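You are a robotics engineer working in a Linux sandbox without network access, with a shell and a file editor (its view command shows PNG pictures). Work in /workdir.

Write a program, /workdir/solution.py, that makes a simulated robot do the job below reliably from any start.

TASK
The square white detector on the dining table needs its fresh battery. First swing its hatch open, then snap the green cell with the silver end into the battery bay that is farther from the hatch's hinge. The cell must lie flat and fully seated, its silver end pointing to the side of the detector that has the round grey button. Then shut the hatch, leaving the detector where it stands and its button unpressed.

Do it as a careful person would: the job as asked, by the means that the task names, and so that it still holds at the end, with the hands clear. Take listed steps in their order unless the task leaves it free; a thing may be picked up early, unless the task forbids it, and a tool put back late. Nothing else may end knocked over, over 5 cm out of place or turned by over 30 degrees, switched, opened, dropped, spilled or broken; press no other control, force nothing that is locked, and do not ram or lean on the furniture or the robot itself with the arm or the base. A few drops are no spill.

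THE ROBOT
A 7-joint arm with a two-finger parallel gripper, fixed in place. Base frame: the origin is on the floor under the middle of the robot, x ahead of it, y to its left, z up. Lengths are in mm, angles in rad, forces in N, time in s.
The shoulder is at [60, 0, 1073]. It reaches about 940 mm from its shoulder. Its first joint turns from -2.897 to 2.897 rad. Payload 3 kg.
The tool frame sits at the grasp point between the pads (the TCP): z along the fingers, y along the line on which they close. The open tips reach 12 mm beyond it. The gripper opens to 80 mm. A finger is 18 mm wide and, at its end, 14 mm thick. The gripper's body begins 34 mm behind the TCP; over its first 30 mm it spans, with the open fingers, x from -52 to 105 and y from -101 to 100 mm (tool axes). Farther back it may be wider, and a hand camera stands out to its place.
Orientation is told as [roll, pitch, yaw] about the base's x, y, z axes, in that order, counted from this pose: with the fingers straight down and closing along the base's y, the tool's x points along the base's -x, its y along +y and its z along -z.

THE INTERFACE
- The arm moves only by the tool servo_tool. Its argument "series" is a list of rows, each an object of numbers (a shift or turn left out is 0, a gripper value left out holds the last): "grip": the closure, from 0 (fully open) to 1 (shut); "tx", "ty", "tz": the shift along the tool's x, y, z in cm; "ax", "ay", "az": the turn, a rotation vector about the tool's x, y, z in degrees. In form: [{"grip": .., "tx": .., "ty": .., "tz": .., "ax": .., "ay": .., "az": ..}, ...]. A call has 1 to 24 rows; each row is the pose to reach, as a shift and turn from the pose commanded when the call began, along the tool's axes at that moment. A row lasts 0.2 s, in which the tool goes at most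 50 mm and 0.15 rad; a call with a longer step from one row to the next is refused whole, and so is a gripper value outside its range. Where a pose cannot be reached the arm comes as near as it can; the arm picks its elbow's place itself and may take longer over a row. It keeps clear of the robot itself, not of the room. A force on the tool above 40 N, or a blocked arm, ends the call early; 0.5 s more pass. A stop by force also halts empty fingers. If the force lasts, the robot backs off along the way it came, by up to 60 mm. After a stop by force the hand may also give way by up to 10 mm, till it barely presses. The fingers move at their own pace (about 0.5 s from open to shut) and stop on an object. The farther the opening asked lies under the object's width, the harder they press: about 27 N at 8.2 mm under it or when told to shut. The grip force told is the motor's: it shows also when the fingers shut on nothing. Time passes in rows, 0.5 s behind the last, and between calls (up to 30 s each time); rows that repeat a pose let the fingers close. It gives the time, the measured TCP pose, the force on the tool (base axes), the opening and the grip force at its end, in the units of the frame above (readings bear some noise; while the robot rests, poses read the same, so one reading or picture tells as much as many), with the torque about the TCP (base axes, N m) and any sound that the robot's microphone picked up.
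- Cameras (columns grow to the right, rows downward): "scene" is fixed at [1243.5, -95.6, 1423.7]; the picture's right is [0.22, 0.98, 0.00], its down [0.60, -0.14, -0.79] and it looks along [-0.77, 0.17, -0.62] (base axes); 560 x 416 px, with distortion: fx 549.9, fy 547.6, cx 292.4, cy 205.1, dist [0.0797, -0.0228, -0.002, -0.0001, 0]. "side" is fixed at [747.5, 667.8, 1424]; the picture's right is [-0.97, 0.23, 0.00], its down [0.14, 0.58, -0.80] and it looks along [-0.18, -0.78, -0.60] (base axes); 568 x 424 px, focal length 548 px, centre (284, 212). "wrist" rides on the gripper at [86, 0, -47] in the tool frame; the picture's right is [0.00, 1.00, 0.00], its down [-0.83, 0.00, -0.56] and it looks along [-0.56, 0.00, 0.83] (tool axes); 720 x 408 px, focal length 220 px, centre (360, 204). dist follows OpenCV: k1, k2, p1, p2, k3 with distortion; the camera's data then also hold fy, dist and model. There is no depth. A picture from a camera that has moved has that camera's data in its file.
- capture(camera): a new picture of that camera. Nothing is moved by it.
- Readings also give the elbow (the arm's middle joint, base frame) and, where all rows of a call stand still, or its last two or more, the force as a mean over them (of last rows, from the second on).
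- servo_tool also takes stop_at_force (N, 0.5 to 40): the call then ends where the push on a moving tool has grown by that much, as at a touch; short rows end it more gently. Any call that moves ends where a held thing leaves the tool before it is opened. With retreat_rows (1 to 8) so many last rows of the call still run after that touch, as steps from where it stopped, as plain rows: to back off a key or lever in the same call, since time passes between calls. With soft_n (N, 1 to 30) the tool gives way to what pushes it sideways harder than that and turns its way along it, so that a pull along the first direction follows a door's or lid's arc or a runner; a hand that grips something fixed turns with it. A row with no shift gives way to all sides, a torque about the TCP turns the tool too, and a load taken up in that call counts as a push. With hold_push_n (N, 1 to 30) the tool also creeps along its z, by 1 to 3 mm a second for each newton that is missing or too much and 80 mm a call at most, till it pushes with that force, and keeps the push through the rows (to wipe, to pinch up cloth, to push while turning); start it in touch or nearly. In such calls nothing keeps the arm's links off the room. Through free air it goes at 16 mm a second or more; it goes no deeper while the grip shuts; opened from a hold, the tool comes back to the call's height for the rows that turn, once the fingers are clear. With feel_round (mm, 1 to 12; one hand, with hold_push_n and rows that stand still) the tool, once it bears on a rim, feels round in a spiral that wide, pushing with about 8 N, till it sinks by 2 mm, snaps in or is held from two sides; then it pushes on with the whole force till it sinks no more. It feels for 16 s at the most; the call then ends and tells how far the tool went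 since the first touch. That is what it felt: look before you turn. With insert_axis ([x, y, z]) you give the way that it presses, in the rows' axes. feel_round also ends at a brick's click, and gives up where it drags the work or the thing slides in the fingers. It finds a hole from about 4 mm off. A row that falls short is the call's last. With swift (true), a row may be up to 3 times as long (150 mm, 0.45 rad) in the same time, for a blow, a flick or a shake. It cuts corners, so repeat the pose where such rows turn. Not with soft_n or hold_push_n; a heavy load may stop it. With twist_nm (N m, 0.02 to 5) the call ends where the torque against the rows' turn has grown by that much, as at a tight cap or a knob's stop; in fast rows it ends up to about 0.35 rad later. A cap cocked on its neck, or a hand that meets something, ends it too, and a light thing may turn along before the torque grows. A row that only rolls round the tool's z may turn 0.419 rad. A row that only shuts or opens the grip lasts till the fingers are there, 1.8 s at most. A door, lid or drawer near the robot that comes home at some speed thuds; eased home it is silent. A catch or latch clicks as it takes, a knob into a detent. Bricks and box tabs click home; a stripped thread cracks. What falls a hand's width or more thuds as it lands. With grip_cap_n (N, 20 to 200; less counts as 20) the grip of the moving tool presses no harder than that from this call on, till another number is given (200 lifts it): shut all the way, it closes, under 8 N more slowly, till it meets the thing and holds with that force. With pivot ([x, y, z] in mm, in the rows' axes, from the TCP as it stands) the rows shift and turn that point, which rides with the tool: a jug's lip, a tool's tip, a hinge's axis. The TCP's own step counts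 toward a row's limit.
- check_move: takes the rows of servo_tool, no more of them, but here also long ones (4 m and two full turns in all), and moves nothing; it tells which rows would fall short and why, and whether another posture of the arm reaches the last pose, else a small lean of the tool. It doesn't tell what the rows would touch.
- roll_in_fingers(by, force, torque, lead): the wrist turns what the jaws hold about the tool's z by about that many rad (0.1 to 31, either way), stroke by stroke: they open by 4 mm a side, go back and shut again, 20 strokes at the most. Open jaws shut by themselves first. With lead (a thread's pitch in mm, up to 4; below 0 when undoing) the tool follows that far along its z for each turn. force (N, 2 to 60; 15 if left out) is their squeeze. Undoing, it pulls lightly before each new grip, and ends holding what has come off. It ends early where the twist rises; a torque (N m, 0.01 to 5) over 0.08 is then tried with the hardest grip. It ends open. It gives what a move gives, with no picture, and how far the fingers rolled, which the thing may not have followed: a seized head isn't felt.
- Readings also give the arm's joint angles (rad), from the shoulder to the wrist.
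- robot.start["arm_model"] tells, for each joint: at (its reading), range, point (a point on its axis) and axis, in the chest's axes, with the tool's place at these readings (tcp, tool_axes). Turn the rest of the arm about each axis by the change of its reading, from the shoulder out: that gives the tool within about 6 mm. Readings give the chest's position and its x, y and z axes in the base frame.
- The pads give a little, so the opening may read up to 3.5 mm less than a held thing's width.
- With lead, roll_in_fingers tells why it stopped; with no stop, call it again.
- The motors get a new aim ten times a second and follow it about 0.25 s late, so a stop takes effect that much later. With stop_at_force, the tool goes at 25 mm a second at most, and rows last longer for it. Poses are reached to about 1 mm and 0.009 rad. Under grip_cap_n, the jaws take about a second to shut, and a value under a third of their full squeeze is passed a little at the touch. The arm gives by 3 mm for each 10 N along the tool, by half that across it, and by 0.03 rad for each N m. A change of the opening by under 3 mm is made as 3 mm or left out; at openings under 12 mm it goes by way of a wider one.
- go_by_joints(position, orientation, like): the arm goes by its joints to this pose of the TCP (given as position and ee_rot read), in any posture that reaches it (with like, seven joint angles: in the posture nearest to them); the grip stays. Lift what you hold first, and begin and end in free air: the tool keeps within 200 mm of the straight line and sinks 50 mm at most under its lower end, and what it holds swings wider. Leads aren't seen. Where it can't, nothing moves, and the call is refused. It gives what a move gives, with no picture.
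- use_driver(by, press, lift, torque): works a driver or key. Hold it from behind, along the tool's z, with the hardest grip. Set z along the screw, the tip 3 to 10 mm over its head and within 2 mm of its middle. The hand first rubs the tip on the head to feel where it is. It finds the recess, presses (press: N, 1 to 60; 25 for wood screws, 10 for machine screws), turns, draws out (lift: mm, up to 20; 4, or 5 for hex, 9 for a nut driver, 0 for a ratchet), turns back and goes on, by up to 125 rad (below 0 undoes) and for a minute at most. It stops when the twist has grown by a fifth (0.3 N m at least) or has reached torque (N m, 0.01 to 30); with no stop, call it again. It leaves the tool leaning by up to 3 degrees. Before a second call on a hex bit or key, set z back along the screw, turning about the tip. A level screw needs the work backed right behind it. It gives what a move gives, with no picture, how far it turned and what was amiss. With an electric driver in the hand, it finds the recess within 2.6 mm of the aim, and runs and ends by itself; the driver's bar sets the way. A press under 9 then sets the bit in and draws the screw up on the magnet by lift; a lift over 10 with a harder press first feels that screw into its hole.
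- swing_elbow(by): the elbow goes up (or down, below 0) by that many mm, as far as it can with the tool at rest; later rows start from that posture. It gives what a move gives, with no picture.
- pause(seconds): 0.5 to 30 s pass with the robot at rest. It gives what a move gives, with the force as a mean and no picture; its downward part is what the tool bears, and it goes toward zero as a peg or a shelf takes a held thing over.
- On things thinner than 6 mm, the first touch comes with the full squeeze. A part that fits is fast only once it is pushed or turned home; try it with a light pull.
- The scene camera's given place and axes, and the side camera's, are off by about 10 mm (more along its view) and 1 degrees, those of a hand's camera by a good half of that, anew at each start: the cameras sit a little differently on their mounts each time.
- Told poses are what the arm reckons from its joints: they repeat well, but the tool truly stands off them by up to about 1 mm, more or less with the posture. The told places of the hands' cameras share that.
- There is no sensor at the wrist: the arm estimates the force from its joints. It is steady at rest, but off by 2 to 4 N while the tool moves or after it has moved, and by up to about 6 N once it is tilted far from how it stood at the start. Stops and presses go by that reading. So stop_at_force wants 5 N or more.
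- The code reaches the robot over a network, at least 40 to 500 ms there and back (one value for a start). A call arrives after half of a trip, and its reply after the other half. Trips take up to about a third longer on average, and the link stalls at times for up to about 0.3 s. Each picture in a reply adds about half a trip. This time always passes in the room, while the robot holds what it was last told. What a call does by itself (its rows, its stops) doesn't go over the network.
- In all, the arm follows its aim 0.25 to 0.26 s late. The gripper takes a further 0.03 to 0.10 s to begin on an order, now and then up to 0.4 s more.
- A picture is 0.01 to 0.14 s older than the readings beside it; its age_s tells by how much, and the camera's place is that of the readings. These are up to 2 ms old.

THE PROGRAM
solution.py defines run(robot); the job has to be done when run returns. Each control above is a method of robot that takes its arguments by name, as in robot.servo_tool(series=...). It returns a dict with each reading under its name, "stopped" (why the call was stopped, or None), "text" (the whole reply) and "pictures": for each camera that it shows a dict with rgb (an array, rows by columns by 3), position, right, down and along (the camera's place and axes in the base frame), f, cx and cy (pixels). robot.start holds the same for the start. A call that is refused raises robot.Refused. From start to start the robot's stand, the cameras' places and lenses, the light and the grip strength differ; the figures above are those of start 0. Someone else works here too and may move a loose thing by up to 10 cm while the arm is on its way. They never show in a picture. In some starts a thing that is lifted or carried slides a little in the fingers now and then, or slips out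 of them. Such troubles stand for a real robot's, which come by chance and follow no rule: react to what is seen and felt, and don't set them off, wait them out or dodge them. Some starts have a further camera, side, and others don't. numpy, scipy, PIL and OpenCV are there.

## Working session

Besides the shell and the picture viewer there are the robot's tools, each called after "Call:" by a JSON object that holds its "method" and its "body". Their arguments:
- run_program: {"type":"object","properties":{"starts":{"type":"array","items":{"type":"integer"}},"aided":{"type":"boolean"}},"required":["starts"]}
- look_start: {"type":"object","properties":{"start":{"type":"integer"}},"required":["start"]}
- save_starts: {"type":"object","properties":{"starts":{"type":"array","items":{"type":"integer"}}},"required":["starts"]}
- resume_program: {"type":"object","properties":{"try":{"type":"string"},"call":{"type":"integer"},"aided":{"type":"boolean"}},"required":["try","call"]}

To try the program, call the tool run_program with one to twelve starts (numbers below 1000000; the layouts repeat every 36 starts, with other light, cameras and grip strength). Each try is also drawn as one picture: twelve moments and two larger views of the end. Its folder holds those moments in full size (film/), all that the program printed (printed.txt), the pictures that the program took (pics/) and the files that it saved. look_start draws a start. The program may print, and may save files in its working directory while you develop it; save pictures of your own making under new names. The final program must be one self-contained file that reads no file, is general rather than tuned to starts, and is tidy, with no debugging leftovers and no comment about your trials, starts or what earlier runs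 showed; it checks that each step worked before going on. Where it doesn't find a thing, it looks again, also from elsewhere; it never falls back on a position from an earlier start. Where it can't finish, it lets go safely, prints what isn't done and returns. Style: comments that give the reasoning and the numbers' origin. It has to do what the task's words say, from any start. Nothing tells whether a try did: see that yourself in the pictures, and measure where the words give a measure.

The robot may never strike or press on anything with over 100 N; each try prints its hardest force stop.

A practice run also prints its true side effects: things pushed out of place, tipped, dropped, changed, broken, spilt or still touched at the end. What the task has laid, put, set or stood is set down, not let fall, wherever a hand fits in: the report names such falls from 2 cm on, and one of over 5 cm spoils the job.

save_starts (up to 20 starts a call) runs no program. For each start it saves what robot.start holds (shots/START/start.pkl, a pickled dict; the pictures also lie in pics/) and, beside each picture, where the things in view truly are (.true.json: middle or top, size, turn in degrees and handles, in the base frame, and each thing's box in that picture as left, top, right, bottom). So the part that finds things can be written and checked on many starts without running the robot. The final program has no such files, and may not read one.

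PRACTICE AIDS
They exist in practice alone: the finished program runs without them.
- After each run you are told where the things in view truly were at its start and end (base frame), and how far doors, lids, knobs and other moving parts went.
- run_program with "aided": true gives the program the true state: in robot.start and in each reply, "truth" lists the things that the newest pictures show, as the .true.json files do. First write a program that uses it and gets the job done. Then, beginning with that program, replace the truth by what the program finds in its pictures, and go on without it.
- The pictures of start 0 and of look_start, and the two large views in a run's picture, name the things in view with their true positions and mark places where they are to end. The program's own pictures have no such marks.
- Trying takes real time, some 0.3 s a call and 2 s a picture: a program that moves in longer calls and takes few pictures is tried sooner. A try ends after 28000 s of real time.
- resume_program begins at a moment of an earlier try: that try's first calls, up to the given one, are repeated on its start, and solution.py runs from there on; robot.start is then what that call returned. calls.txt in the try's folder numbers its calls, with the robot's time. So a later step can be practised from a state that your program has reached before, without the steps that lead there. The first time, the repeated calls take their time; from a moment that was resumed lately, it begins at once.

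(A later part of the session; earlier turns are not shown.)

```bash
cd /workdir; cat > summ.py <<'E'
import pickle,json,glob,os
for i in range(36):
    if not os.path.exists(f'shots/{i}'): continue
    s=pickle.load(open(f'shots/{i}/start.pkl','rb'))
    T={}
    for c in s['pictures']:
        for t in json.load(open(f'shots/{i}/pics/000_{c}.true.json'))['things']:
            T.setdefault(t['name'],t).setdefault('seen',[]).append(c[:2] if 'box' in t else '-')
    print(i,s['position'],s['ee_rot'],s['chest position'],list(s['pictures']),s['pictures']['wrist']['rgb'].shape,s['pictures']['wrist']['f'])
    for n,t in T.items():
        print('    ',{k:v for k,v in t.items() if k not in('box','moves')})
E
python3 summ.py
```

```text
0 [390.7, -207.1, 1098.4] [0.002, 0.002, 0.0] [-0.1, -0.1, 1073.1] ['scene', 'wrist', 'side'] (408, 720, 3) 220.1
     {'name': 'detector hatch', 'centre': [670.0, 222.0, 814.0], 'handles': [[670.0, 187.0, 830.0]], 'axis': [-1.0, 0.0, 0.0], 'pivot': [670.0, 270.0, 797.0], 'now': -0.0, 'shut_open': [0.0, 110.0], 'seen': ['sc', 'wr', 'si']}
     {'name': 'rechargeable cell', 'centre': [830.0, 150.0, 777.0], 'size': [50.0, 13.0, 13.0], 'yaw': 90.0, 'tilt': 0, 'foot_top_z': [770.0, 783.0], 'seen': ['sc', 'wr', 'si']}
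     {'name': 'detector front bay', 'top': [670.0, 198.0, 795.0], 'size': [52.0, 17.0], 'yaw': 0.0, 'seen': ['-', '-', '-']}
1 [377.3, 81.0, 1066.8] [0.0, 0.0, 0.0] [0.1, -0.1, 1073.0] ['scene', 'wrist', 'side'] (408, 720, 3) 220.1
     {'name': 'detector hatch', 'centre': [570.0, 222.0, 814.0], 'handles': [[570.0, 187.0, 830.0]], 'axis': [-1.0, 0.0, 0.0], 'pivot': [570.0, 270.0, 797.0], 'now': -0.0, 'shut_open': [0.0, 110.0], 'seen': ['sc', 'wr', 'si']}
     {'name': 'rechargeable cell', 'centre': [730.0, 150.0, 777.0], 'size': [50.0, 13.0, 13.0], 'yaw': 90.0, 'tilt': 0, 'foot_top_z': [770.0, 783.0], 'seen': ['sc', 'wr', 'si']}
     {'name': 'detector front bay', 'top': [570.0, 198.0, 795.0], 'size': [52.0, 17.0], 'yaw': 0.0, 'seen': ['-', '-', '-']}
     {'name': 'detector test button', 'centre': [590.0, 162.0, 827.0], 'handles': [[590.0, 162.0, 830.0]], 'axis': [0.0, 0.0, -1.0], 'now': -0.0, 'shut_open': [0.0, 4.0], 'seen': ['sc', 'wr', 'si']}
     {'name': 'carbon monoxide detector', 'centre': [570.0, 207.0, 795.0], 'size': [110.0, 125.0, 50.0], 'yaw': 0.0, 'tilt': 0, 'foot_top_z': [770.0, 820.0], 'seen': ['sc', 'wr', 'si']}
2 [449.5, 77.6, 1029.7] [0.0, 0.0, 0.0] [0.2, 0.1, 1073.0] ['scene', 'wrist', 'side'] (408, 720, 3) 220.1
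     {'name': 'detector hatch', 'centre': [620.0, 172.0, 814.0], 'handles': [[620.0, 137.0, 830.0]], 'axis': [-1.0, 0.0, 0.0], 'pivot': [620.0, 220.0, 797.0], 'now': -0.0, 'shut_open': [0.0, 110.0], 'seen': ['sc', 'wr', 'si']}
     {'name': 'rechargeable cell', 'centre': [780.0, 100.0, 777.0], 'size': [50.0, 13.0, 13.0], 'yaw': 90.0, 'tilt': 0, 'foot_top_z': [770.0, 783.0], 'seen': ['sc', 'wr', 'si']}
     {'name': 'detector front bay', 'top': [620.0, 148.0, 795.0], 'size': [52.0, 17.0], 'yaw': 0.0, 'seen': ['-', '-', '-']}
     {'name': 'detector test button', 'centre': [640.0, 112.0, 827.0], 'handles': [[640.0, 112.0, 830.0]], 'axis': [0.0, 0.0, -1.0], 'now': -0.0, 'shut_open': [0.0, 4.0], 'seen': ['sc', 'wr', 'si']}
     {'name': 'carbon monoxide detector', 'centre': [620.0, 157.0, 795.0], 'size': [110.0, 125.0, 50.0], 'yaw': 0.0, 'tilt': 0, 'foot_top_z': [770.0, 820.0], 'seen': ['sc', 'wr', 'si']}
3 [452.5, -57.4, 1112.1] [-0.002, 0.0, 0.003] [-0.1, 0.0, 1072.9] ['scene', 'wrist', 'side'] (408, 720, 3) 220.1
     {'name': 'detector hatch', 'centre': [620.0, 223.0, 814.0], 'handles': [[620.0, 187.0, 830.0]], 'axis': [-1.0, 0.0, 0.0], 'pivot': [620.0, 270.0, 797.0], 'now': -0.0, 'shut_open': [0.0, 110.0], 'seen': ['sc', 'wr', 'si']}
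     {'name': 'rechargeable cell', 'centre': [780.0, 150.0, 777.0], 'size': [50.0, 13.0, 13.0], 'yaw': 90.0, 'tilt': 0, 'foot_top_z': [770.0, 783.0], 'seen': ['sc', 'wr', 'si']}
     {'name': 'detector front bay', 'top': [620.0, 198.0, 795.0], 'size': [52.0, 17.0], 'yaw': 0.0, 'seen': ['-', '-', '-']}
     {'name': 'detector test button', 'centre': [640.0, 162.0, 827.0], 'handles': [[640.0, 162.0, 830.0]], 'axis': [0.0, 0.0, -1.0], 'now': -0.0, 'shut_open': [0.0, 4.0], 'seen': ['sc', 'wr', 'si']}
     {'name': 'carbon monoxide detector', 'centre': [620.0, 208.0, 795.0], 'size': [110.0, 125.0, 50.0], 'yaw': 0.0, 'tilt': 0, 'foot_top_z': [770.0, 820.0], 'seen': ['sc', 'wr', 'si']}
4 [389.8, -108.4, 1038.7] [0.001, 0.0, 0.0] [0.1, -0.2, 1073.1] ['scene', 'wrist', 'side'] (408, 720, 3) 220.1
     {'name': 'detector hatch', 'centre': [670.0, 223.0, 814.0], 'handles': [[670.0, 187.0, 830.0]], 'axis': [-1.0, 0.0, 0.0], 'pivot': [670.0, 270.0, 797.0], 'now': -0.0, 'shut_open': [0.0, 110.0], 'seen': ['sc', 'wr', 'si']}
     {'name': 'rechargeable cell', 'centre': [830.0, 150.0, 777.0], 'size': [50.0, 13.0, 13.0], 'yaw': 90.0, 'tilt': 0, 'foot_top_z': [770.0, 783.0], 'seen': ['sc', '-', 'si']}
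     {'name': 'detector front bay', 'top': [670.0, 198.0, 795.0], 'size': [52.0, 17.0], 'yaw': 0.0, 'seen': ['-', '-', '-']}
5 [419.6, 243.6, 1028.1] [0.0, 0.0, 0.0] [0.0, 0.0, 1072.9] ['scene', 'wrist', 'side'] (408, 720, 3) 220.1
     {'name': 'detector hatch', 'centre': [570.0, 222.0, 814.0], 'handles': [[570.0, 187.0, 830.0]], 'axis': [-1.0, 0.0, 0.0], 'pivot': [570.0, 270.0, 797.0], 'now': -0.0, 'shut_open': [0.0, 110.0], 'seen': ['sc', 'wr', 'si']}
     {'name': 'rechargeable cell', 'centre': [730.0, 150.0, 777.0], 'size': [50.0, 13.0, 13.0], 'yaw': 90.0, 'tilt': 0, 'foot_top_z': [770.0, 783.0], 'seen': ['sc', 'wr', 'si']}
     {'name': 'detector front bay', 'top': [570.0, 198.0, 795.0], 'size': [52.0, 17.0], 'yaw': 0.0, 'seen': ['-', '-', '-']}
     {'name': 'detector test button', 'centre': [590.0, 162.0, 827.0], 'handles': [[590.0, 162.0, 830.0]], 'axis': [0.0, 0.0, -1.0], 'now': -0.0, 'shut_open': [0.0, 4.0], 'seen': ['sc', 'wr', 'si']}
     {'name': 'carbon monoxide detector', 'centre': [570.0, 207.0, 795.0], 'size': [110.0, 125.0, 50.0], 'yaw': 0.0, 'tilt': 0, 'foot_top_z': [770.0, 820.0], 'seen': ['sc', 'wr', 'si']}
6 [306.5, 376.2, 1100.5] [0.0, 0.0, 0.0] [-0.0, 0.1, 1073.0] ['scene', 'wrist', 'side'] (408, 720, 3) 220.1
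     {'name': 'detector hatch', 'centre': [620.0, 172.0, 814.0], 'handles': [[620.0, 137.0, 830.0]], 'axis': [-1.0, 0.0, 0.0], 'pivot': [620.0, 220.0, 797.0], 'now': -0.0, 'shut_open': [0.0, 110.0], 'seen': ['sc', 'wr', 'si']}
     {'name': 'rechargeable cell', 'centre': [780.0, 100.0, 777.0], 'size': [50.0, 13.0, 13.0], 'yaw': 90.0, 'tilt': 0, 'foot_top_z': [770.0, 783.0], 'seen': ['sc', '-', 'si']}
     {'name': 'detector front bay', 'top': [620.0, 148.0, 795.0], 'size': [52.0, 17.0], 'yaw': 0.0, 'seen': ['-', '-', '-']}
     {'name': 'gas cylinder', 'centre': [560.0, 680.0, 907.0], 'size': [60.0, 60.0, 246.0], 'yaw': 0.0, 'tilt': 0, 'foot_top_z': [784.0, 1030.0], 'seen': ['sc', 'wr', '-']}
7 [384.2, 261.6, 1085.2] [0.0, 0.0, 0.0] [-0.0, -0.2, 1073.0] ['scene', 'wrist', 'side'] (408, 720, 3) 220.1
     {'name': 'detector hatch', 'centre': [620.0, 223.0, 814.0], 'handles': [[620.0, 187.0, 830.0]], 'axis': [-1.0, 0.0, 0.0], 'pivot': [620.0, 270.0, 797.0], 'now': -0.0, 'shut_open': [0.0, 110.0], 'seen': ['sc', 'wr', 'si']}
     {'name': 'rechargeable cell', 'centre': [780.0, 150.0, 777.0], 'size': [50.0, 13.0, 13.0], 'yaw': 90.0, 'tilt': 0, 'foot_top_z': [770.0, 783.0], 'seen': ['sc', 'wr', 'si']}
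     {'name': 'detector front bay', 'top': [620.0, 198.0, 795.0], 'size': [52.0, 17.0], 'yaw': 0.0, 'seen': ['-', '-', '-']}
     {'name': 'detector test button', 'centre': [640.0, 162.0, 827.0], 'handles': [[640.0, 162.0, 830.0]], 'axis': [0.0, 0.0, -1.0], 'now': -0.0, 'shut_open': [0.0, 4.0], 'seen': ['sc', 'wr', 'si']}
     {'name': 'carbon monoxide detector', 'centre': [620.0, 208.0, 795.0], 'size': [110.0, 125.0, 50.0], 'yaw': 0.0, 'tilt': 0, 'foot_top_z': [770.0, 820.0], 'seen': ['sc', 'wr', 'si']}
8 [411.8, -168.2, 1068.1] [0.0, 0.0, 0.0] [-0.1, 0.0, 1073.0] ['scene', 'wrist', 'side'] (408, 720, 3) 220.1
     {'name': 'detector hatch', 'centre': [670.0, 223.0, 814.0], 'handles': [[670.0, 187.0, 830.0]], 'axis': [-1.0, 0.0, 0.0], 'pivot': [670.0, 270.0, 797.0], 'now': -0.0, 'shut_open': [0.0, 110.0], 'seen': ['sc', 'wr', 'si']}
     {'name': 'rechargeable cell', 'centre': [830.0, 150.0, 777.0], 'size': [50.0, 13.0, 13.0], 'yaw': 90.0, 'tilt': 0, 'foot_top_z': [770.0, 783.0], 'seen': ['sc', '-', 'si']}
     {'name': 'detector front bay', 'top': [670.0, 198.0, 795.0], 'size': [52.0, 17.0], 'yaw': 0.0, 'seen': ['-', '-', '-']}
9 [370.0, 134.8, 1102.2] [0.0, -0.004, 0.0] [0.0, -0.0, 1073.1] ['scene', 'wrist', 'side'] (408, 720, 3) 220.1
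     {'name': 'detector hatch', 'centre': [570.0, 223.0, 814.0], 'handles': [[570.0, 187.0, 830.0]], 'axis': [-1.0, 0.0, 0.0], 'pivot': [570.0, 270.0, 797.0], 'now': -0.0, 'shut_open': [0.0, 110.0], 'seen': ['sc', 'wr', 'si']}
     {'name': 'rechargeable cell', 'centre': [730.0, 150.0, 777.0], 'size': [50.0, 13.0, 13.0], 'yaw': 90.0, 'tilt': 0, 'foot_top_z': [770.0, 783.0], 'seen': ['sc', 'wr', 'si']}
     {'name': 'detector front bay', 'top': [570.0, 198.0, 795.0], 'size': [52.0, 17.0], 'yaw': 0.0, 'seen': ['-', '-', '-']}
     {'name': 'detector test button', 'centre': [590.0, 162.0, 827.0], 'handles': [[590.0, 162.0, 830.0]], 'axis': [0.0, 0.0, -1.0], 'now': -0.0, 'shut_open': [0.0, 4.0], 'seen': ['sc', 'wr', 'si']}
     {'name': 'carbon monoxide detector', 'centre': [570.0, 208.0, 795.0], 'size': [110.0, 125.0, 50.0], 'yaw': 0.0, 'tilt': 0, 'foot_top_z': [770.0, 820.0], 'seen': ['sc', 'wr', 'si']}
10 [512.2, -48.1, 1104.2] [0.002, 0.0, 0.0] [0.1, 0.0, 1073.0] ['scene', 'wrist', 'side'] (408, 720, 3) 220.1
     {'name': 'detector hatch', 'centre': [620.0, 173.0, 814.0], 'handles': [[620.0, 137.0, 830.0]], 'axis': [-1.0, 0.0, 0.0], 'pivot': [620.0, 220.0, 797.0], 'now': -0.0, 'shut_open': [0.0, 110.0], 'seen': ['sc', 'wr', 'si']}
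     {'name': 'rechargeable cell', 'centre': [780.0, 100.0, 777.0], 'size': [50.0, 13.0, 13.0], 'yaw': 90.0, 'tilt': 0, 'foot_top_z': [770.0, 783.0], 'seen': ['sc', 'wr', 'si']}
     {'name': 'detector front bay', 'top': [620.0, 148.0, 795.0], 'size': [52.0, 17.0], 'yaw': 0.0, 'seen': ['-', '-', '-']}
     {'name': 'detector test button', 'centre': [640.0, 112.0, 827.0], 'handles': [[640.0, 112.0, 830.0]], 'axis': [0.0, 0.0, -1.0], 'now': -0.0, 'shut_open': [0.0, 4.0], 'seen': ['sc', 'wr', 'si']}
     {'name': 'carbon monoxide detector', 'centre': [620.0, 158.0, 795.0], 'size': [110.0, 125.0, 50.0], 'yaw': 0.0, 'tilt': 0, 'foot_top_z': [770.0, 820.0], 'seen': ['sc', 'wr', 'si']}
11 [490.6, -98.2, 1065.7] [0.0, 0.0, 0.002] [-0.1, -0.2, 1072.9] ['scene', 'wrist', 'side'] (408, 720, 3) 220.1
     {'name': 'detector hatch', 'centre': [620.0, 223.0, 814.0], 'handles': [[620.0, 187.0, 830.0]], 'axis': [-1.0, 0.0, 0.0], 'pivot': [620.0, 270.0, 797.0], 'now': -0.0, 'shut_open': [0.0, 110.0], 'seen': ['sc', 'wr', 'si']}
     {'name': 'rechargeable cell', 'centre': [780.0, 150.0, 777.0], 'size': [50.0, 13.0, 13.0], 'yaw': 90.0, 'tilt': 0, 'foot_top_z': [770.0, 783.0], 'seen': ['sc', 'wr', 'si']}
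     {'name': 'detector front bay', 'top': [620.0, 198.0, 795.0], 'size': [52.0, 17.0], 'yaw': 0.0, 'seen': ['-', '-', '-']}
     {'name': 'detector test button', 'centre': [640.0, 162.0, 827.0], 'handles': [[640.0, 162.0, 830.0]], 'axis': [0.0, 0.0, -1.0], 'now': -0.0, 'shut_open': [0.0, 4.0], 'seen': ['sc', 'wr', 'si']}
     {'name': 'carbon monoxide detector', 'centre': [620.0, 208.0, 795.0], 'size': [110.0, 125.0, 50.0], 'yaw': 0.0, 'tilt': 0, 'foot_top_z': [770.0, 820.0], 'seen': ['sc', 'wr', 'si']}
12 [223.2, 422.1, 1106.5] [0.0, 0.0, 0.0] [-0.1, 0.1, 1072.8] ['scene', 'wrist', 'side'] (408, 720, 3) 220.1
     {'name': 'detector hatch', 'centre': [670.0, 223.0, 814.0], 'handles': [[670.0, 187.0, 830.0]], 'axis': [-1.0, 0.0, 0.0], 'pivot': [670.0, 270.0, 797.0], 'now': -0.0, 'shut_open': [0.0, 110.0], 'seen': ['sc', 'wr', 'si']}
     {'name': 'rechargeable cell', 'centre': [830.0, 150.0, 777.0], 'size': [50.0, 13.0, 13.0], 'yaw': 90.0, 'tilt': 0, 'foot_top_z': [770.0, 783.0], 'seen': ['sc', 'wr', 'si']}
     {'name': 'detector front bay', 'top': [670.0, 198.0, 795.0], 'size': [52.0, 17.0], 'yaw': 0.0, 'seen': ['-', '-', '-']}
13 [357.8, -142.1, 1085.3] [0.0, 0.0, 0.002] [0.1, -0.0, 1073.0] ['scene', 'wrist', 'side'] (408, 720, 3) 220.1
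     {'name': 'detector hatch', 'centre': [570.0, 223.0, 814.0], 'handles': [[570.0, 187.0, 830.0]], 'axis': [-1.0, 0.0, 0.0], 'pivot': [570.0, 270.0, 797.0], 'now': -0.0, 'shut_open': [0.0, 110.0], 'seen': ['sc', 'wr', 'si']}
     {'name': 'rechargeable cell', 'centre': [730.0, 150.0, 777.0], 'size': [50.0, 13.0, 13.0], 'yaw': 90.0, 'tilt': 0, 'foot_top_z': [770.0, 783.0], 'seen': ['sc', 'wr', 'si']}
     {'name': 'detector front bay', 'top': [570.0, 198.0, 795.0], 'size': [52.0, 17.0], 'yaw': 0.0, 'seen': ['-', '-', '-']}
14 [354.1, 331.8, 1109.6] [0.0, 0.0, 0.0] [0.0, -0.1, 1073.1] ['scene', 'wrist', 'side'] (408, 720, 3) 220.1
     {'name': 'detector hatch', 'centre': [620.0, 172.0, 814.0], 'handles': [[620.0, 137.0, 830.0]], 'axis': [-1.0, 0.0, 0.0], 'pivot': [620.0, 220.0, 797.0], 'now': -0.0, 'shut_open': [0.0, 110.0], 'seen': ['sc', 'wr', 'si']}
     {'name': 'rechargeable cell', 'centre': [780.0, 100.0, 777.0], 'size': [50.0, 13.0, 13.0], 'yaw': 90.0, 'tilt': 0, 'foot_top_z': [770.0, 783.0], 'seen': ['sc', 'wr', 'si']}
     {'name': 'detector front bay', 'top': [620.0, 148.0, 795.0], 'size': [52.0, 17.0], 'yaw': 0.0, 'seen': ['-', '-', '-']}
15 [438.4, 33.3, 1101.4] [0.0, -0.002, 0.002] [0.1, 0.2, 1073.1] ['scene', 'wrist', 'side'] (408, 720, 3) 220.1
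     {'name': 'detector hatch', 'centre': [620.0, 222.0, 814.0], 'handles': [[620.0, 187.0, 830.0]], 'axis': [-1.0, 0.0, 0.0], 'pivot': [620.0, 270.0, 797.0], 'now': -0.0, 'shut_open': [0.0, 110.0], 'seen': ['sc', 'wr', 'si']}
     {'name': 'rechargeable cell', 'centre': [780.0, 150.0, 777.0], 'size': [50.0, 13.0, 13.0], 'yaw': 90.0, 'tilt': 0, 'foot_top_z': [770.0, 783.0], 'seen': ['sc', 'wr', 'si']}
     {'name': 'detector front bay', 'top': [620.0, 198.0, 795.0], 'size': [52.0, 17.0], 'yaw': 0.0, 'seen': ['-', '-', '-']}
     {'name': 'detector test button', 'centre': [640.0, 162.0, 827.0], 'handles': [[640.0, 162.0, 830.0]], 'axis': [0.0, 0.0, -1.0], 'now': -0.0, 'shut_open': [0.0, 4.0], 'seen': ['sc', 'wr', 'si']}
     {'name': 'carbon monoxide detector', 'centre': [620.0, 207.0, 795.0], 'size': [110.0, 125.0, 50.0], 'yaw': 0.0, 'tilt': 0, 'foot_top_z': [770.0, 820.0], 'seen': ['sc', 'wr', 'si']}
16 [417.8, -91.1, 1049.7] [0.0, 0.0, 0.0] [-0.1, 0.1, 1073.0] ['scene', 'wrist', 'side'] (408, 720, 3) 220.1
     {'name': 'detector hatch', 'centre': [670.0, 222.0, 814.0], 'handles': [[670.0, 187.0, 830.0]], 'axis': [-1.0, 0.0, 0.0], 'pivot': [670.0, 270.0, 797.0], 'now': -0.0, 'shut_open': [0.0, 110.0], 'seen': ['sc', 'wr', 'si']}
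     {'name': 'rechargeable cell', 'centre': [830.0, 150.0, 777.0], 'size': [50.0, 13.0, 13.0], 'yaw': 90.0, 'tilt': 0, 'foot_top_z': [770.0, 783.0], 'seen': ['sc', 'wr', 'si']}
     {'name': 'detector front bay', 'top': [670.0, 198.0, 795.0], 'size': [52.0, 17.0], 'yaw': 0.0, 'seen': ['-', '-', '-']}
     {'name': 'detector test button', 'centre': [690.0, 162.0, 827.0], 'handles': [[690.0, 162.0, 830.0]], 'axis': [0.0, 0.0, -1.0], 'now': -0.0, 'shut_open': [0.0, 4.0], 'seen': ['sc', 'wr', 'si']}
17 [195.5, 403.0, 1064.7] [0.002, 0.0, 0.002] [-0.1, 0.1, 1073.1] ['scene', 'wrist', 'side'] (408, 720, 3) 220.1
     {'name': 'detector hatch', 'centre': [570.0, 223.0, 814.0], 'handles': [[570.0, 187.0, 830.0]], 'axis': [-1.0, 0.0, 0.0], 'pivot': [570.0, 270.0, 797.0], 'now': -0.0, 'shut_open': [0.0, 110.0], 'seen': ['sc', 'wr', 'si']}
< truncated lines 91-110 >
....0, 4.0], 'seen': ['sc', 'wr', 'si']}
     {'name': 'carbon monoxide detector', 'centre': [670.0, 207.0, 795.0], 'size': [110.0, 125.0, 50.0], 'yaw': 0.0, 'tilt': 0, 'foot_top_z': [770.0, 820.0], 'seen': ['sc', 'wr', 'si']}
21 [401.7, 307.4, 1097.4] [0.0, 0.0, 0.0] [0.0, 0.0, 1073.0] ['scene', 'wrist', 'side'] (408, 720, 3) 220.1
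     {'name': 'detector hatch', 'centre': [570.0, 223.0, 814.0], 'handles': [[570.0, 187.0, 830.0]], 'axis': [-1.0, 0.0, 0.0], 'pivot': [570.0, 270.0, 797.0], 'now': -0.0, 'shut_open': [0.0, 110.0], 'seen': ['sc', 'wr', 'si']}
     {'name': 'rechargeable cell', 'centre': [730.0, 150.0, 777.0], 'size': [50.0, 13.0, 13.0], 'yaw': 90.0, 'tilt': 0, 'foot_top_z': [770.0, 783.0], 'seen': ['sc', 'wr', 'si']}
     {'name': 'detector front bay', 'top': [570.0, 198.0, 795.0], 'size': [52.0, 17.0], 'yaw': 0.0, 'seen': ['-', '-', '-']}
     {'name': 'detector test button', 'centre': [590.0, 162.0, 827.0], 'handles': [[590.0, 162.0, 830.0]], 'axis': [0.0, 0.0, -1.0], 'now': -0.0, 'shut_open': [0.0, 4.0], 'seen': ['sc', 'wr', 'si']}
     {'name': 'carbon monoxide detector', 'centre': [570.0, 208.0, 795.0], 'size': [110.0, 125.0, 50.0], 'yaw': 0.0, 'tilt': 0, 'foot_top_z': [770.0, 820.0], 'seen': ['sc', 'wr', 'si']}
22 [349.4, -181.9, 1035.6] [0.0, 0.0, 0.0] [0.1, -0.0, 1072.9] ['scene', 'wrist', 'side'] (408, 720, 3) 220.1
     {'name': 'detector hatch', 'centre': [620.0, 172.0, 814.0], 'handles': [[620.0, 137.0, 830.0]], 'axis': [-1.0, 0.0, 0.0], 'pivot': [620.0, 220.0, 797.0], 'now': -0.0, 'shut_open': [0.0, 110.0], 'seen': ['sc', 'wr', 'si']}
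     {'name': 'rechargeable cell', 'centre': [780.0, 100.0, 777.0], 'size': [50.0, 13.0, 13.0], 'yaw': 90.0, 'tilt': 0, 'foot_top_z': [770.0, 783.0], 'seen': ['sc', '-', 'si']}
     {'name': 'detector front bay', 'top': [620.0, 148.0, 795.0], 'size': [52.0, 17.0], 'yaw': 0.0, 'seen': ['-', '-', '-']}
23 [352.2, 435.0, 1031.5] [0.0, 0.0, -0.002] [-0.1, 0.0, 1073.1] ['scene', 'wrist', 'side'] (408, 720, 3) 220.1
     {'name': 'detector hatch', 'centre': [620.0, 222.0, 814.0], 'handles': [[620.0, 187.0, 830.0]], 'axis': [-1.0, 0.0, 0.0], 'pivot': [620.0, 270.0, 797.0], 'now': -0.0, 'shut_open': [0.0, 110.0], 'seen': ['sc', 'wr', 'si']}
     {'name': 'rechargeable cell', 'centre': [780.0, 150.0, 777.0], 'size': [50.0, 13.0, 13.0], 'yaw': 90.0, 'tilt': 0, 'foot_top_z': [770.0, 783.0], 'seen': ['sc', '-', 'si']}
     {'name': 'detector front bay', 'top': [620.0, 198.0, 795.0], 'size': [52.0, 17.0], 'yaw': 0.0, 'seen': ['-', '-', '-']}
     {'name': 'gas cylinder', 'centre': [560.0, 730.0, 907.0], 'size': [60.0, 60.0, 246.0], 'yaw': 0.0, 'tilt': 0, 'foot_top_z': [784.0, 1030.0], 'seen': ['-', 'wr', 'si']}
     {'name': 'soda maker', 'centre': [560.0, 785.0, 920.0], 'size': [120.0, 190.0, 300.0], 'yaw': -180.0, 'tilt': 0, 'foot_top_z': [770.0, 1070.0], 'seen': ['-', 'wr', 'si']}
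     {'name': 'carbon monoxide detector', 'centre': [620.0, 207.0, 795.0], 'size': [110.0, 125.0, 50.0], 'yaw': 0.0, 'tilt': 0, 'foot_top_z': [770.0, 820.0], 'seen': ['sc', 'wr', 'si']}
     {'name': 'detector test button', 'centre': [640.0, 162.0, 827.0], 'handles': [[640.0, 162.0, 830.0]], 'axis': [0.0, 0.0, -1.0], 'now': -0.0, 'shut_open': [0.0, 4.0], 'seen': ['sc', 'wr', 'si']}
24 [406.9, -84.1, 1065.5] [0.0, 0.0, 0.001] [0.1, 0.1, 1073.0] ['scene', 'wrist', 'side'] (408, 720, 3) 220.1
     {'name': 'detector hatch', 'centre': [570.0, 222.0, 814.0], 'handles': [[570.0, 187.0, 830.0]], 'axis': [-1.0, 0.0, 0.0], 'pivot': [570.0, 270.0, 797.0], 'now': -0.0, 'shut_open': [0.0, 110.0], 'seen': ['sc', 'wr', 'si']}
     {'name': 'rechargeable cell', 'centre': [730.0, 150.0, 777.0], 'size': [50.0, 13.0, 13.0], 'yaw': 90.0, 'tilt': 0, 'foot_top_z': [770.0, 783.0], 'seen': ['sc', 'wr', 'si']}
     {'name': 'detector front bay', 'top': [570.0, 198.0, 795.0], 'size': [52.0, 17.0], 'yaw': 0.0, 'seen': ['-', '-', '-']}
     {'name': 'detector test button', 'centre': [590.0, 162.0, 827.0], 'handles': [[590.0, 162.0, 830.0]], 'axis': [0.0, 0.0, -1.0], 'now': -0.0, 'shut_open': [0.0, 4.0], 'seen': ['sc', 'wr', 'si']}
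     {'name': 'carbon monoxide detector', 'centre': [570.0, 207.0, 795.0], 'size': [110.0, 125.0, 50.0], 'yaw': 0.0, 'tilt': 0, 'foot_top_z': [770.0, 820.0], 'seen': ['sc', 'wr', 'si']}
25 [439.9, -204.3, 1039.8] [0.0, 0.0, 0.0] [-0.1, -0.1, 1073.0] ['scene', 'wrist', 'side'] (408, 720, 3) 220.1
     {'name': 'detector hatch', 'centre': [620.0, 172.0, 814.0], 'handles': [[620.0, 137.0, 830.0]], 'axis': [-1.0, 0.0, 0.0], 'pivot': [620.0, 220.0, 797.0], 'now': -0.0, 'shut_open': [0.0, 110.0], 'seen': ['sc', 'wr', 'si']}
     {'name': 'rechargeable cell', 'centre': [780.0, 100.0, 777.0], 'size': [50.0, 13.0, 13.0], 'yaw': 90.0, 'tilt': 0, 'foot_top_z': [770.0, 783.0], 'seen': ['sc', 'wr', 'si']}
     {'name': 'detector front bay', 'top': [620.0, 148.0, 795.0], 'size': [52.0, 17.0], 'yaw': 0.0, 'seen': ['-', '-', '-']}
     {'name': 'detector test button', 'centre': [640.0, 112.0, 827.0], 'handles': [[640.0, 112.0, 830.0]], 'axis': [0.0, 0.0, -1.0], 'now': -0.0, 'shut_open': [0.0, 4.0], 'seen': ['sc', 'wr', 'si']}
26 [439.3, -140.8, 1072.9] [0.0, 0.0, 0.0] [-0.0, 0.1, 1073.0] ['scene', 'wrist', 'side'] (408, 720, 3) 220.1
     {'name': 'detector hatch', 'centre': [620.0, 222.0, 814.0], 'handles': [[620.0, 187.0, 830.0]], 'axis': [-1.0, 0.0, 0.0], 'pivot': [620.0, 270.0, 797.0], 'now': -0.0, 'shut_open': [0.0, 110.0], 'seen': ['sc', 'wr', 'si']}
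     {'name': 'rechargeable cell', 'centre': [780.0, 150.0, 777.0], 'size': [50.0, 13.0, 13.0], 'yaw': 90.0, 'tilt': 0, 'foot_top_z': [770.0, 783.0], 'seen': ['sc', 'wr', 'si']}
     {'name': 'detector front bay', 'top': [620.0, 198.0, 795.0], 'size': [52.0, 17.0], 'yaw': 0.0, 'seen': ['-', '-', '-']}
     {'name': 'detector test button', 'centre': [640.0, 162.0, 827.0], 'handles': [[640.0, 162.0, 830.0]], 'axis': [0.0, 0.0, -1.0], 'now': -0.0, 'shut_open': [0.0, 4.0], 'seen': ['sc', 'wr', 'si']}
27 [484.1, -106.2, 1062.1] [0.0, 0.0, 0.0] [0.1, 0.1, 1073.2] ['scene', 'wrist', 'side'] (408, 720, 3) 220.1
     {'name': 'detector hatch', 'centre': [620.0, 173.0, 814.0], 'handles': [[620.0, 137.0, 830.0]], 'axis': [-1.0, 0.0, 0.0], 'pivot': [620.0, 220.0, 797.0], 'now': -0.0, 'shut_open': [0.0, 110.0], 'seen': ['sc', 'wr', 'si']}
     {'name': 'rechargeable cell', 'centre': [780.0, 100.0, 777.0], 'size': [50.0, 13.0, 13.0], 'yaw': 90.0, 'tilt': 0, 'foot_top_z': [770.0, 783.0], 'seen': ['sc', 'wr', 'si']}
     {'name': 'detector front bay', 'top': [620.0, 148.0, 795.0], 'size': [52.0, 17.0], 'yaw': 0.0, 'seen': ['-', '-', '-']}
     {'name': 'detector test button', 'centre': [640.0, 112.0, 827.0], 'handles': [[640.0, 112.0, 830.0]], 'axis': [0.0, 0.0, -1.0], 'now': -0.0, 'shut_open': [0.0, 4.0], 'seen': ['sc', 'wr', 'si']}
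     {'name': 'carbon monoxide detector', 'centre': [620.0, 158.0, 795.0], 'size': [110.0, 125.0, 50.0], 'yaw': 0.0, 'tilt': 0, 'foot_top_z': [770.0, 820.0], 'seen': ['sc', 'wr', 'si']}
28 [517.9, -78.0, 1115.0] [0.0, 0.0, -0.002] [0.0, 0.1, 1073.0] ['scene', 'wrist', 'side'] (408, 720, 3) 220.1
     {'name': 'detector hatch', 'centre': [620.0, 223.0, 814.0], 'handles': [[620.0, 187.0, 830.0]], 'axis': [-1.0, 0.0, 0.0], 'pivot': [620.0, 270.0, 797.0], 'now': -0.0, 'shut_open': [0.0, 110.0], 'seen': ['sc', 'wr', 'si']}
     {'name': 'rechargeable cell', 'centre': [780.0, 150.0, 777.0], 'size': [50.0, 13.0, 13.0], 'yaw': 90.0, 'tilt': 0, 'foot_top_z': [770.0, 783.0], 'seen': ['sc', 'wr', 'si']}
     {'name': 'detector front bay', 'top': [620.0, 198.0, 795.0], 'size': [52.0, 17.0], 'yaw': 0.0, 'seen': ['-', '-', '-']}
     {'name': 'detector test button', 'centre': [640.0, 162.0, 827.0], 'handles': [[640.0, 162.0, 830.0]], 'axis': [0.0, 0.0, -1.0], 'now': -0.0, 'shut_open': [0.0, 4.0], 'seen': ['sc', 'wr', 'si']}
     {'name': 'carbon monoxide detector', 'centre': [620.0, 208.0, 795.0], 'size': [110.0, 125.0, 50.0], 'yaw': 0.0, 'tilt': 0, 'foot_top_z': [770.0, 820.0], 'seen': ['sc', 'wr', 'si']}
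29 [427.5, 17.2, 1062.4] [0.0, 0.0, 0.0] [0.1, -0.0, 1073.1] ['scene', 'wrist', 'side'] (408, 720, 3) 220.1
     {'name': 'detector hatch', 'centre': [620.0, 173.0, 814.0], 'handles': [[620.0, 137.0, 830.0]], 'axis': [-1.0, 0.0, 0.0], 'pivot': [620.0, 220.0, 797.0], 'now': -0.0, 'shut_open': [0.0, 110.0], 'seen': ['sc', 'wr', 'si']}
     {'name': 'rechargeable cell', 'centre': [780.0, 100.0, 777.0], 'size': [50.0, 13.0, 13.0], 'yaw': 90.0, 'tilt': 0, 'foot_top_z': [770.0, 783.0], 'seen': ['sc', 'wr', 'si']}
     {'name': 'detector front bay', 'top': [620.0, 148.0, 795.0], 'size': [52.0, 17.0], 'yaw': 0.0, 'seen': ['-', '-', '-']}
     {'name': 'detector test button', 'centre': [640.0, 112.0, 827.0], 'handles': [[640.0, 112.0, 830.0]], 'axis': [0.0, 0.0, -1.0], 'now': -0.0, 'shut_open': [0.0, 4.0], 'seen': ['sc', 'wr', 'si']}
     {'name': 'carbon monoxide detector', 'centre': [620.0, 158.0, 795.0], 'size': [110.0, 125.0, 50.0], 'yaw': 0.0, 'tilt': 0, 'foot_top_z': [770.0, 820.0], 'seen': ['sc', 'wr', 'si']}
30 [293.0, 477.0, 1101.9] [0.003, 0.0, 0.0] [0.2, 0.1, 1073.0] ['scene', 'wrist', 'side'] (408, 720, 3) 220.1
     {'name': 'detector hatch', 'centre': [620.0, 222.0, 814.0], 'handles': [[620.0, 187.0, 830.0]], 'axis': [-1.0, 0.0, 0.0], 'pivot': [620.0, 270.0, 797.0], 'now': -0.0, 'shut_open': [0.0, 110.0], 'seen': ['sc', 'wr', 'si']}
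     {'name': 'rechargeable cell', 'centre': [780.0, 150.0, 777.0], 'size': [50.0, 13.0, 13.0], 'yaw': 90.0, 'tilt': 0, 'foot_top_z': [770.0, 783.0], 'seen': ['sc', '-', 'si']}
     {'name': 'detector front bay', 'top': [620.0, 198.0, 795.0], 'size': [52.0, 17.0], 'yaw': 0.0, 'seen': ['-', '-', '-']}
     {'name': 'gas cylinder', 'centre': [560.0, 730.0, 907.0], 'size': [60.0, 60.0, 246.0], 'yaw': 0.0, 'tilt': 0, 'foot_top_z': [784.0, 1030.0], 'seen': ['sc', 'wr', 'si']}
     {'name': 'soda maker', 'centre': [560.0, 785.0, 920.0], 'size': [120.0, 190.0, 300.0], 'yaw': -180.0, 'tilt': 0, 'foot_top_z': [770.0, 1070.0], 'seen': ['sc', 'wr', 'si']}
31 [376.7, 305.7, 1019.5] [0.0, 0.0, 0.0] [-0.1, -0.1, 1072.9] ['scene', 'wrist', 'side'] (408, 720, 3) 220.1
     {'name': 'detector hatch', 'centre': [620.0, 172.0, 814.0], 'handles': [[620.0, 137.0, 830.0]], 'axis': [-1.0, 0.0, 0.0], 'pivot': [620.0, 220.0, 797.0], 'now': -0.0, 'shut_open': [0.0, 110.0], 'seen': ['sc', 'wr', 'si']}
     {'name': 'rechargeable cell', 'centre': [780.0, 100.0, 777.0], 'size': [50.0, 13.0, 13.0], 'yaw': 90.0, 'tilt': 0, 'foot_top_z': [770.0, 783.0], 'seen': ['sc', 'wr', 'si']}
     {'name': 'detector front bay', 'top': [620.0, 148.0, 795.0], 'size': [52.0, 17.0], 'yaw': 0.0, 'seen': ['-', '-', '-']}
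     {'name': 'carbon monoxide detector', 'centre': [620.0, 157.0, 795.0], 'size': [110.0, 125.0, 50.0], 'yaw': 0.0, 'tilt': 0, 'foot_top_z': [770.0, 820.0], 'seen': ['sc', 'wr', 'si']}
     {'name': 'detector test button', 'centre': [640.0, 112.0, 827.0], 'handles': [[640.0, 112.0, 830.0]], 'axis': [0.0, 0.0, -1.0], 'now': -0.0, 'shut_open': [0.0, 4.0], 'seen': ['sc', '-', 'si']}
     {'name': 'gas cylinder', 'centre': [560.0, 680.0, 907.0], 'size': [60.0, 60.0, 246.0], 'yaw': 0.0, 'tilt': 0, 'foot_top_z': [784.0, 1030.0], 'seen': ['-', 'wr', 'si']}
32 [447.5, -187.1, 1087.5] [0.0, 0.0, -0.002] [-0.1, -0.0, 1073.0] ['scene', 'wrist', 'side'] (408, 720, 3) 220.1
     {'name': 'detector hatch', 'centre': [620.0, 222.0, 814.0], 'handles': [[620.0, 187.0, 830.0]], 'axis': [-1.0, 0.0, 0.0], 'pivot': [620.0, 270.0, 797.0], 'now': -0.0, 'shut_open': [0.0, 110.0], 'seen': ['sc', 'wr', 'si']}
     {'name': 'rechargeable cell', 'centre': [780.0, 150.0, 777.0], 'size': [50.0, 13.0, 13.0], 'yaw': 90.0, 'tilt': 0, 'foot_top_z': [770.0, 783.0], 'seen': ['sc', 'wr', 'si']}
     {'name': 'detector front bay', 'top': [620.0, 198.0, 795.0], 'size': [52.0, 17.0], 'yaw': 0.0, 'seen': ['-', '-', '-']}
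33 [492.9, 19.4, 1105.3] [0.0, 0.0, -0.002] [0.0, 0.0, 1073.0] ['scene', 'wrist', 'side'] (408, 720, 3) 220.1
     {'name': 'detector hatch', 'centre': [620.0, 172.0, 814.0], 'handles': [[620.0, 137.0, 830.0]], 'axis': [-1.0, 0.0, 0.0], 'pivot': [620.0, 220.0, 797.0], 'now': -0.0, 'shut_open': [0.0, 110.0], 'seen': ['sc', 'wr', 'si']}
     {'name': 'rechargeable cell', 'centre': [780.0, 100.0, 777.0], 'size': [50.0, 13.0, 13.0], 'yaw': 90.0, 'tilt': 0, 'foot_top_z': [770.0, 783.0], 'seen': ['sc', 'wr', 'si']}
     {'name': 'detector front bay', 'top': [620.0, 148.0, 795.0], 'size': [52.0, 17.0], 'yaw': 0.0, 'seen': ['-', '-', '-']}
     {'name': 'detector test button', 'centre': [640.0, 112.0, 827.0], 'handles': [[640.0, 112.0, 830.0]], 'axis': [0.0, 0.0, -1.0], 'now': -0.0, 'shut_open': [0.0, 4.0], 'seen': ['sc', 'wr', 'si']}
     {'name': 'carbon monoxide detector', 'centre': [620.0, 157.0, 795.0], 'size': [110.0, 125.0, 50.0], 'yaw': 0.0, 'tilt': 0, 'foot_top_z': [770.0, 820.0], 'seen': ['sc', 'wr', 'si']}
34 [514.4, -42.0, 1023.2] [0.0, 0.0, 0.0] [0.1, 0.0, 1073.0] ['scene', 'wrist', 'side'] (408, 720, 3) 220.1
     {'name': 'detector hatch', 'centre': [620.0, 223.0, 814.0], 'handles': [[620.0, 187.0, 830.0]], 'axis': [-1.0, 0.0, 0.0], 'pivot': [620.0, 270.0, 797.0], 'now': -0.0, 'shut_open': [0.0, 110.0], 'seen': ['sc', 'wr', 'si']}
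     {'name': 'rechargeable cell', 'centre': [780.0, 150.0, 777.0], 'size': [50.0, 13.0, 13.0], 'yaw': 90.0, 'tilt': 0, 'foot_top_z': [770.0, 783.0], 'seen': ['sc', 'wr', 'si']}
     {'name': 'detector front bay', 'top': [620.0, 198.0, 795.0], 'size': [52.0, 17.0], 'yaw': 0.0, 'seen': ['-', '-', '-']}
     {'name': 'detector test button', 'centre': [640.0, 162.0, 827.0], 'handles': [[640.0, 162.0, 830.0]], 'axis': [0.0, 0.0, -1.0], 'now': -0.0, 'shut_open': [0.0, 4.0], 'seen': ['sc', 'wr', 'si']}
     {'name': 'carbon monoxide detector', 'centre': [620.0, 208.0, 795.0], 'size': [110.0, 125.0, 50.0], 'yaw': 0.0, 'tilt': 0, 'foot_top_z': [770.0, 820.0], 'seen': ['sc', 'wr', 'si']}
35 [394.2, 115.1, 1115.5] [-0.003, -0.002, 0.002] [0.1, 0.1, 1073.0] ['scene', 'wrist', 'side'] (408, 720, 3) 220.1
     {'name': 'detector hatch', 'centre': [620.0, 222.0, 814.0], 'handles': [[620.0, 187.0, 830.0]], 'axis': [-1.0, 0.0, 0.0], 'pivot': [620.0, 270.0, 797.0], 'now': -0.0, 'shut_open': [0.0, 110.0], 'seen': ['sc', 'wr', 'si']}
     {'name': 'rechargeable cell', 'centre': [780.0, 150.0, 777.0], 'size': [50.0, 13.0, 13.0], 'yaw': 90.0, 'tilt': 0, 'foot_top_z': [770.0, 783.0], 'seen': ['sc', 'wr', 'si']}
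     {'name': 'detector front bay', 'top': [620.0, 198.0, 795.0], 'size': [52.0, 17.0], 'yaw': 0.0, 'seen': ['-', '-', '-']}
     {'name': 'detector test button', 'centre': [640.0, 162.0, 827.0], 'handles': [[640.0, 162.0, 830.0]], 'axis': [0.0, 0.0, -1.0], 'now': -0.0, 'shut_open': [0.0, 4.0], 'seen': ['sc', 'wr', 'si']}
     {'name': 'carbon monoxide detector', 'centre': [620.0, 207.0, 795.0], 'size': [110.0, 125.0, 50.0], 'yaw': 0.0, 'tilt': 0, 'foot_top_z': [770.0, 820.0], 'seen': ['sc', 'wr', 'si']}
```

```bash
cd /workdir; mkdir -p v; cat > mont.py <<'E'
import pickle,json,cv2,numpy as np
for cam in ('scene','side'):
    tiles=[];full=[]
    for i in range(36):
        s=pickle.load(open(f'shots/{i}/start.pkl','rb'))
        im=s['pictures'][cam]['rgb']
        T={t['name']:t for t in json.load(open(f'shots/{i}/pics/000_{cam}.true.json'))['things']}
        f=cv2.resize(im,(280,208),interpolation=cv2.INTER_AREA);cv2.putText(f,str(i),(3,15),0,.6,(255,0,255),2);full.append(f)
        b=T['detector hatch'].get('box',[200,200,300,300]);cx,cy=(b[0]+b[2])//2,(b[1]+b[3])//2
        p=cv2.copyMakeBorder(im,150,150,150,150,0)
        c=p[cy+150-70:cy+150+70,cx+150-70:cx+150+70]
        c=cv2.resize(c,(280,280),interpolation=cv2.INTER_CUBIC);cv2.putText(c,str(i),(3,15),0,.6,(255,0,255),2);tiles.append(c)
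    cv2.imwrite(f'v/m_{cam}.png',np.vstack([np.hstack(full[r*6:r*6+6]) for r in range(6)])[...,::-1])
    cv2.imwrite(f'v/c_{cam}.png',np.vstack([np.hstack(tiles[r*6:r*6+6]) for r in range(3)])[...,::-1])
E
python3 mont.py
```

```text
(no output)
```

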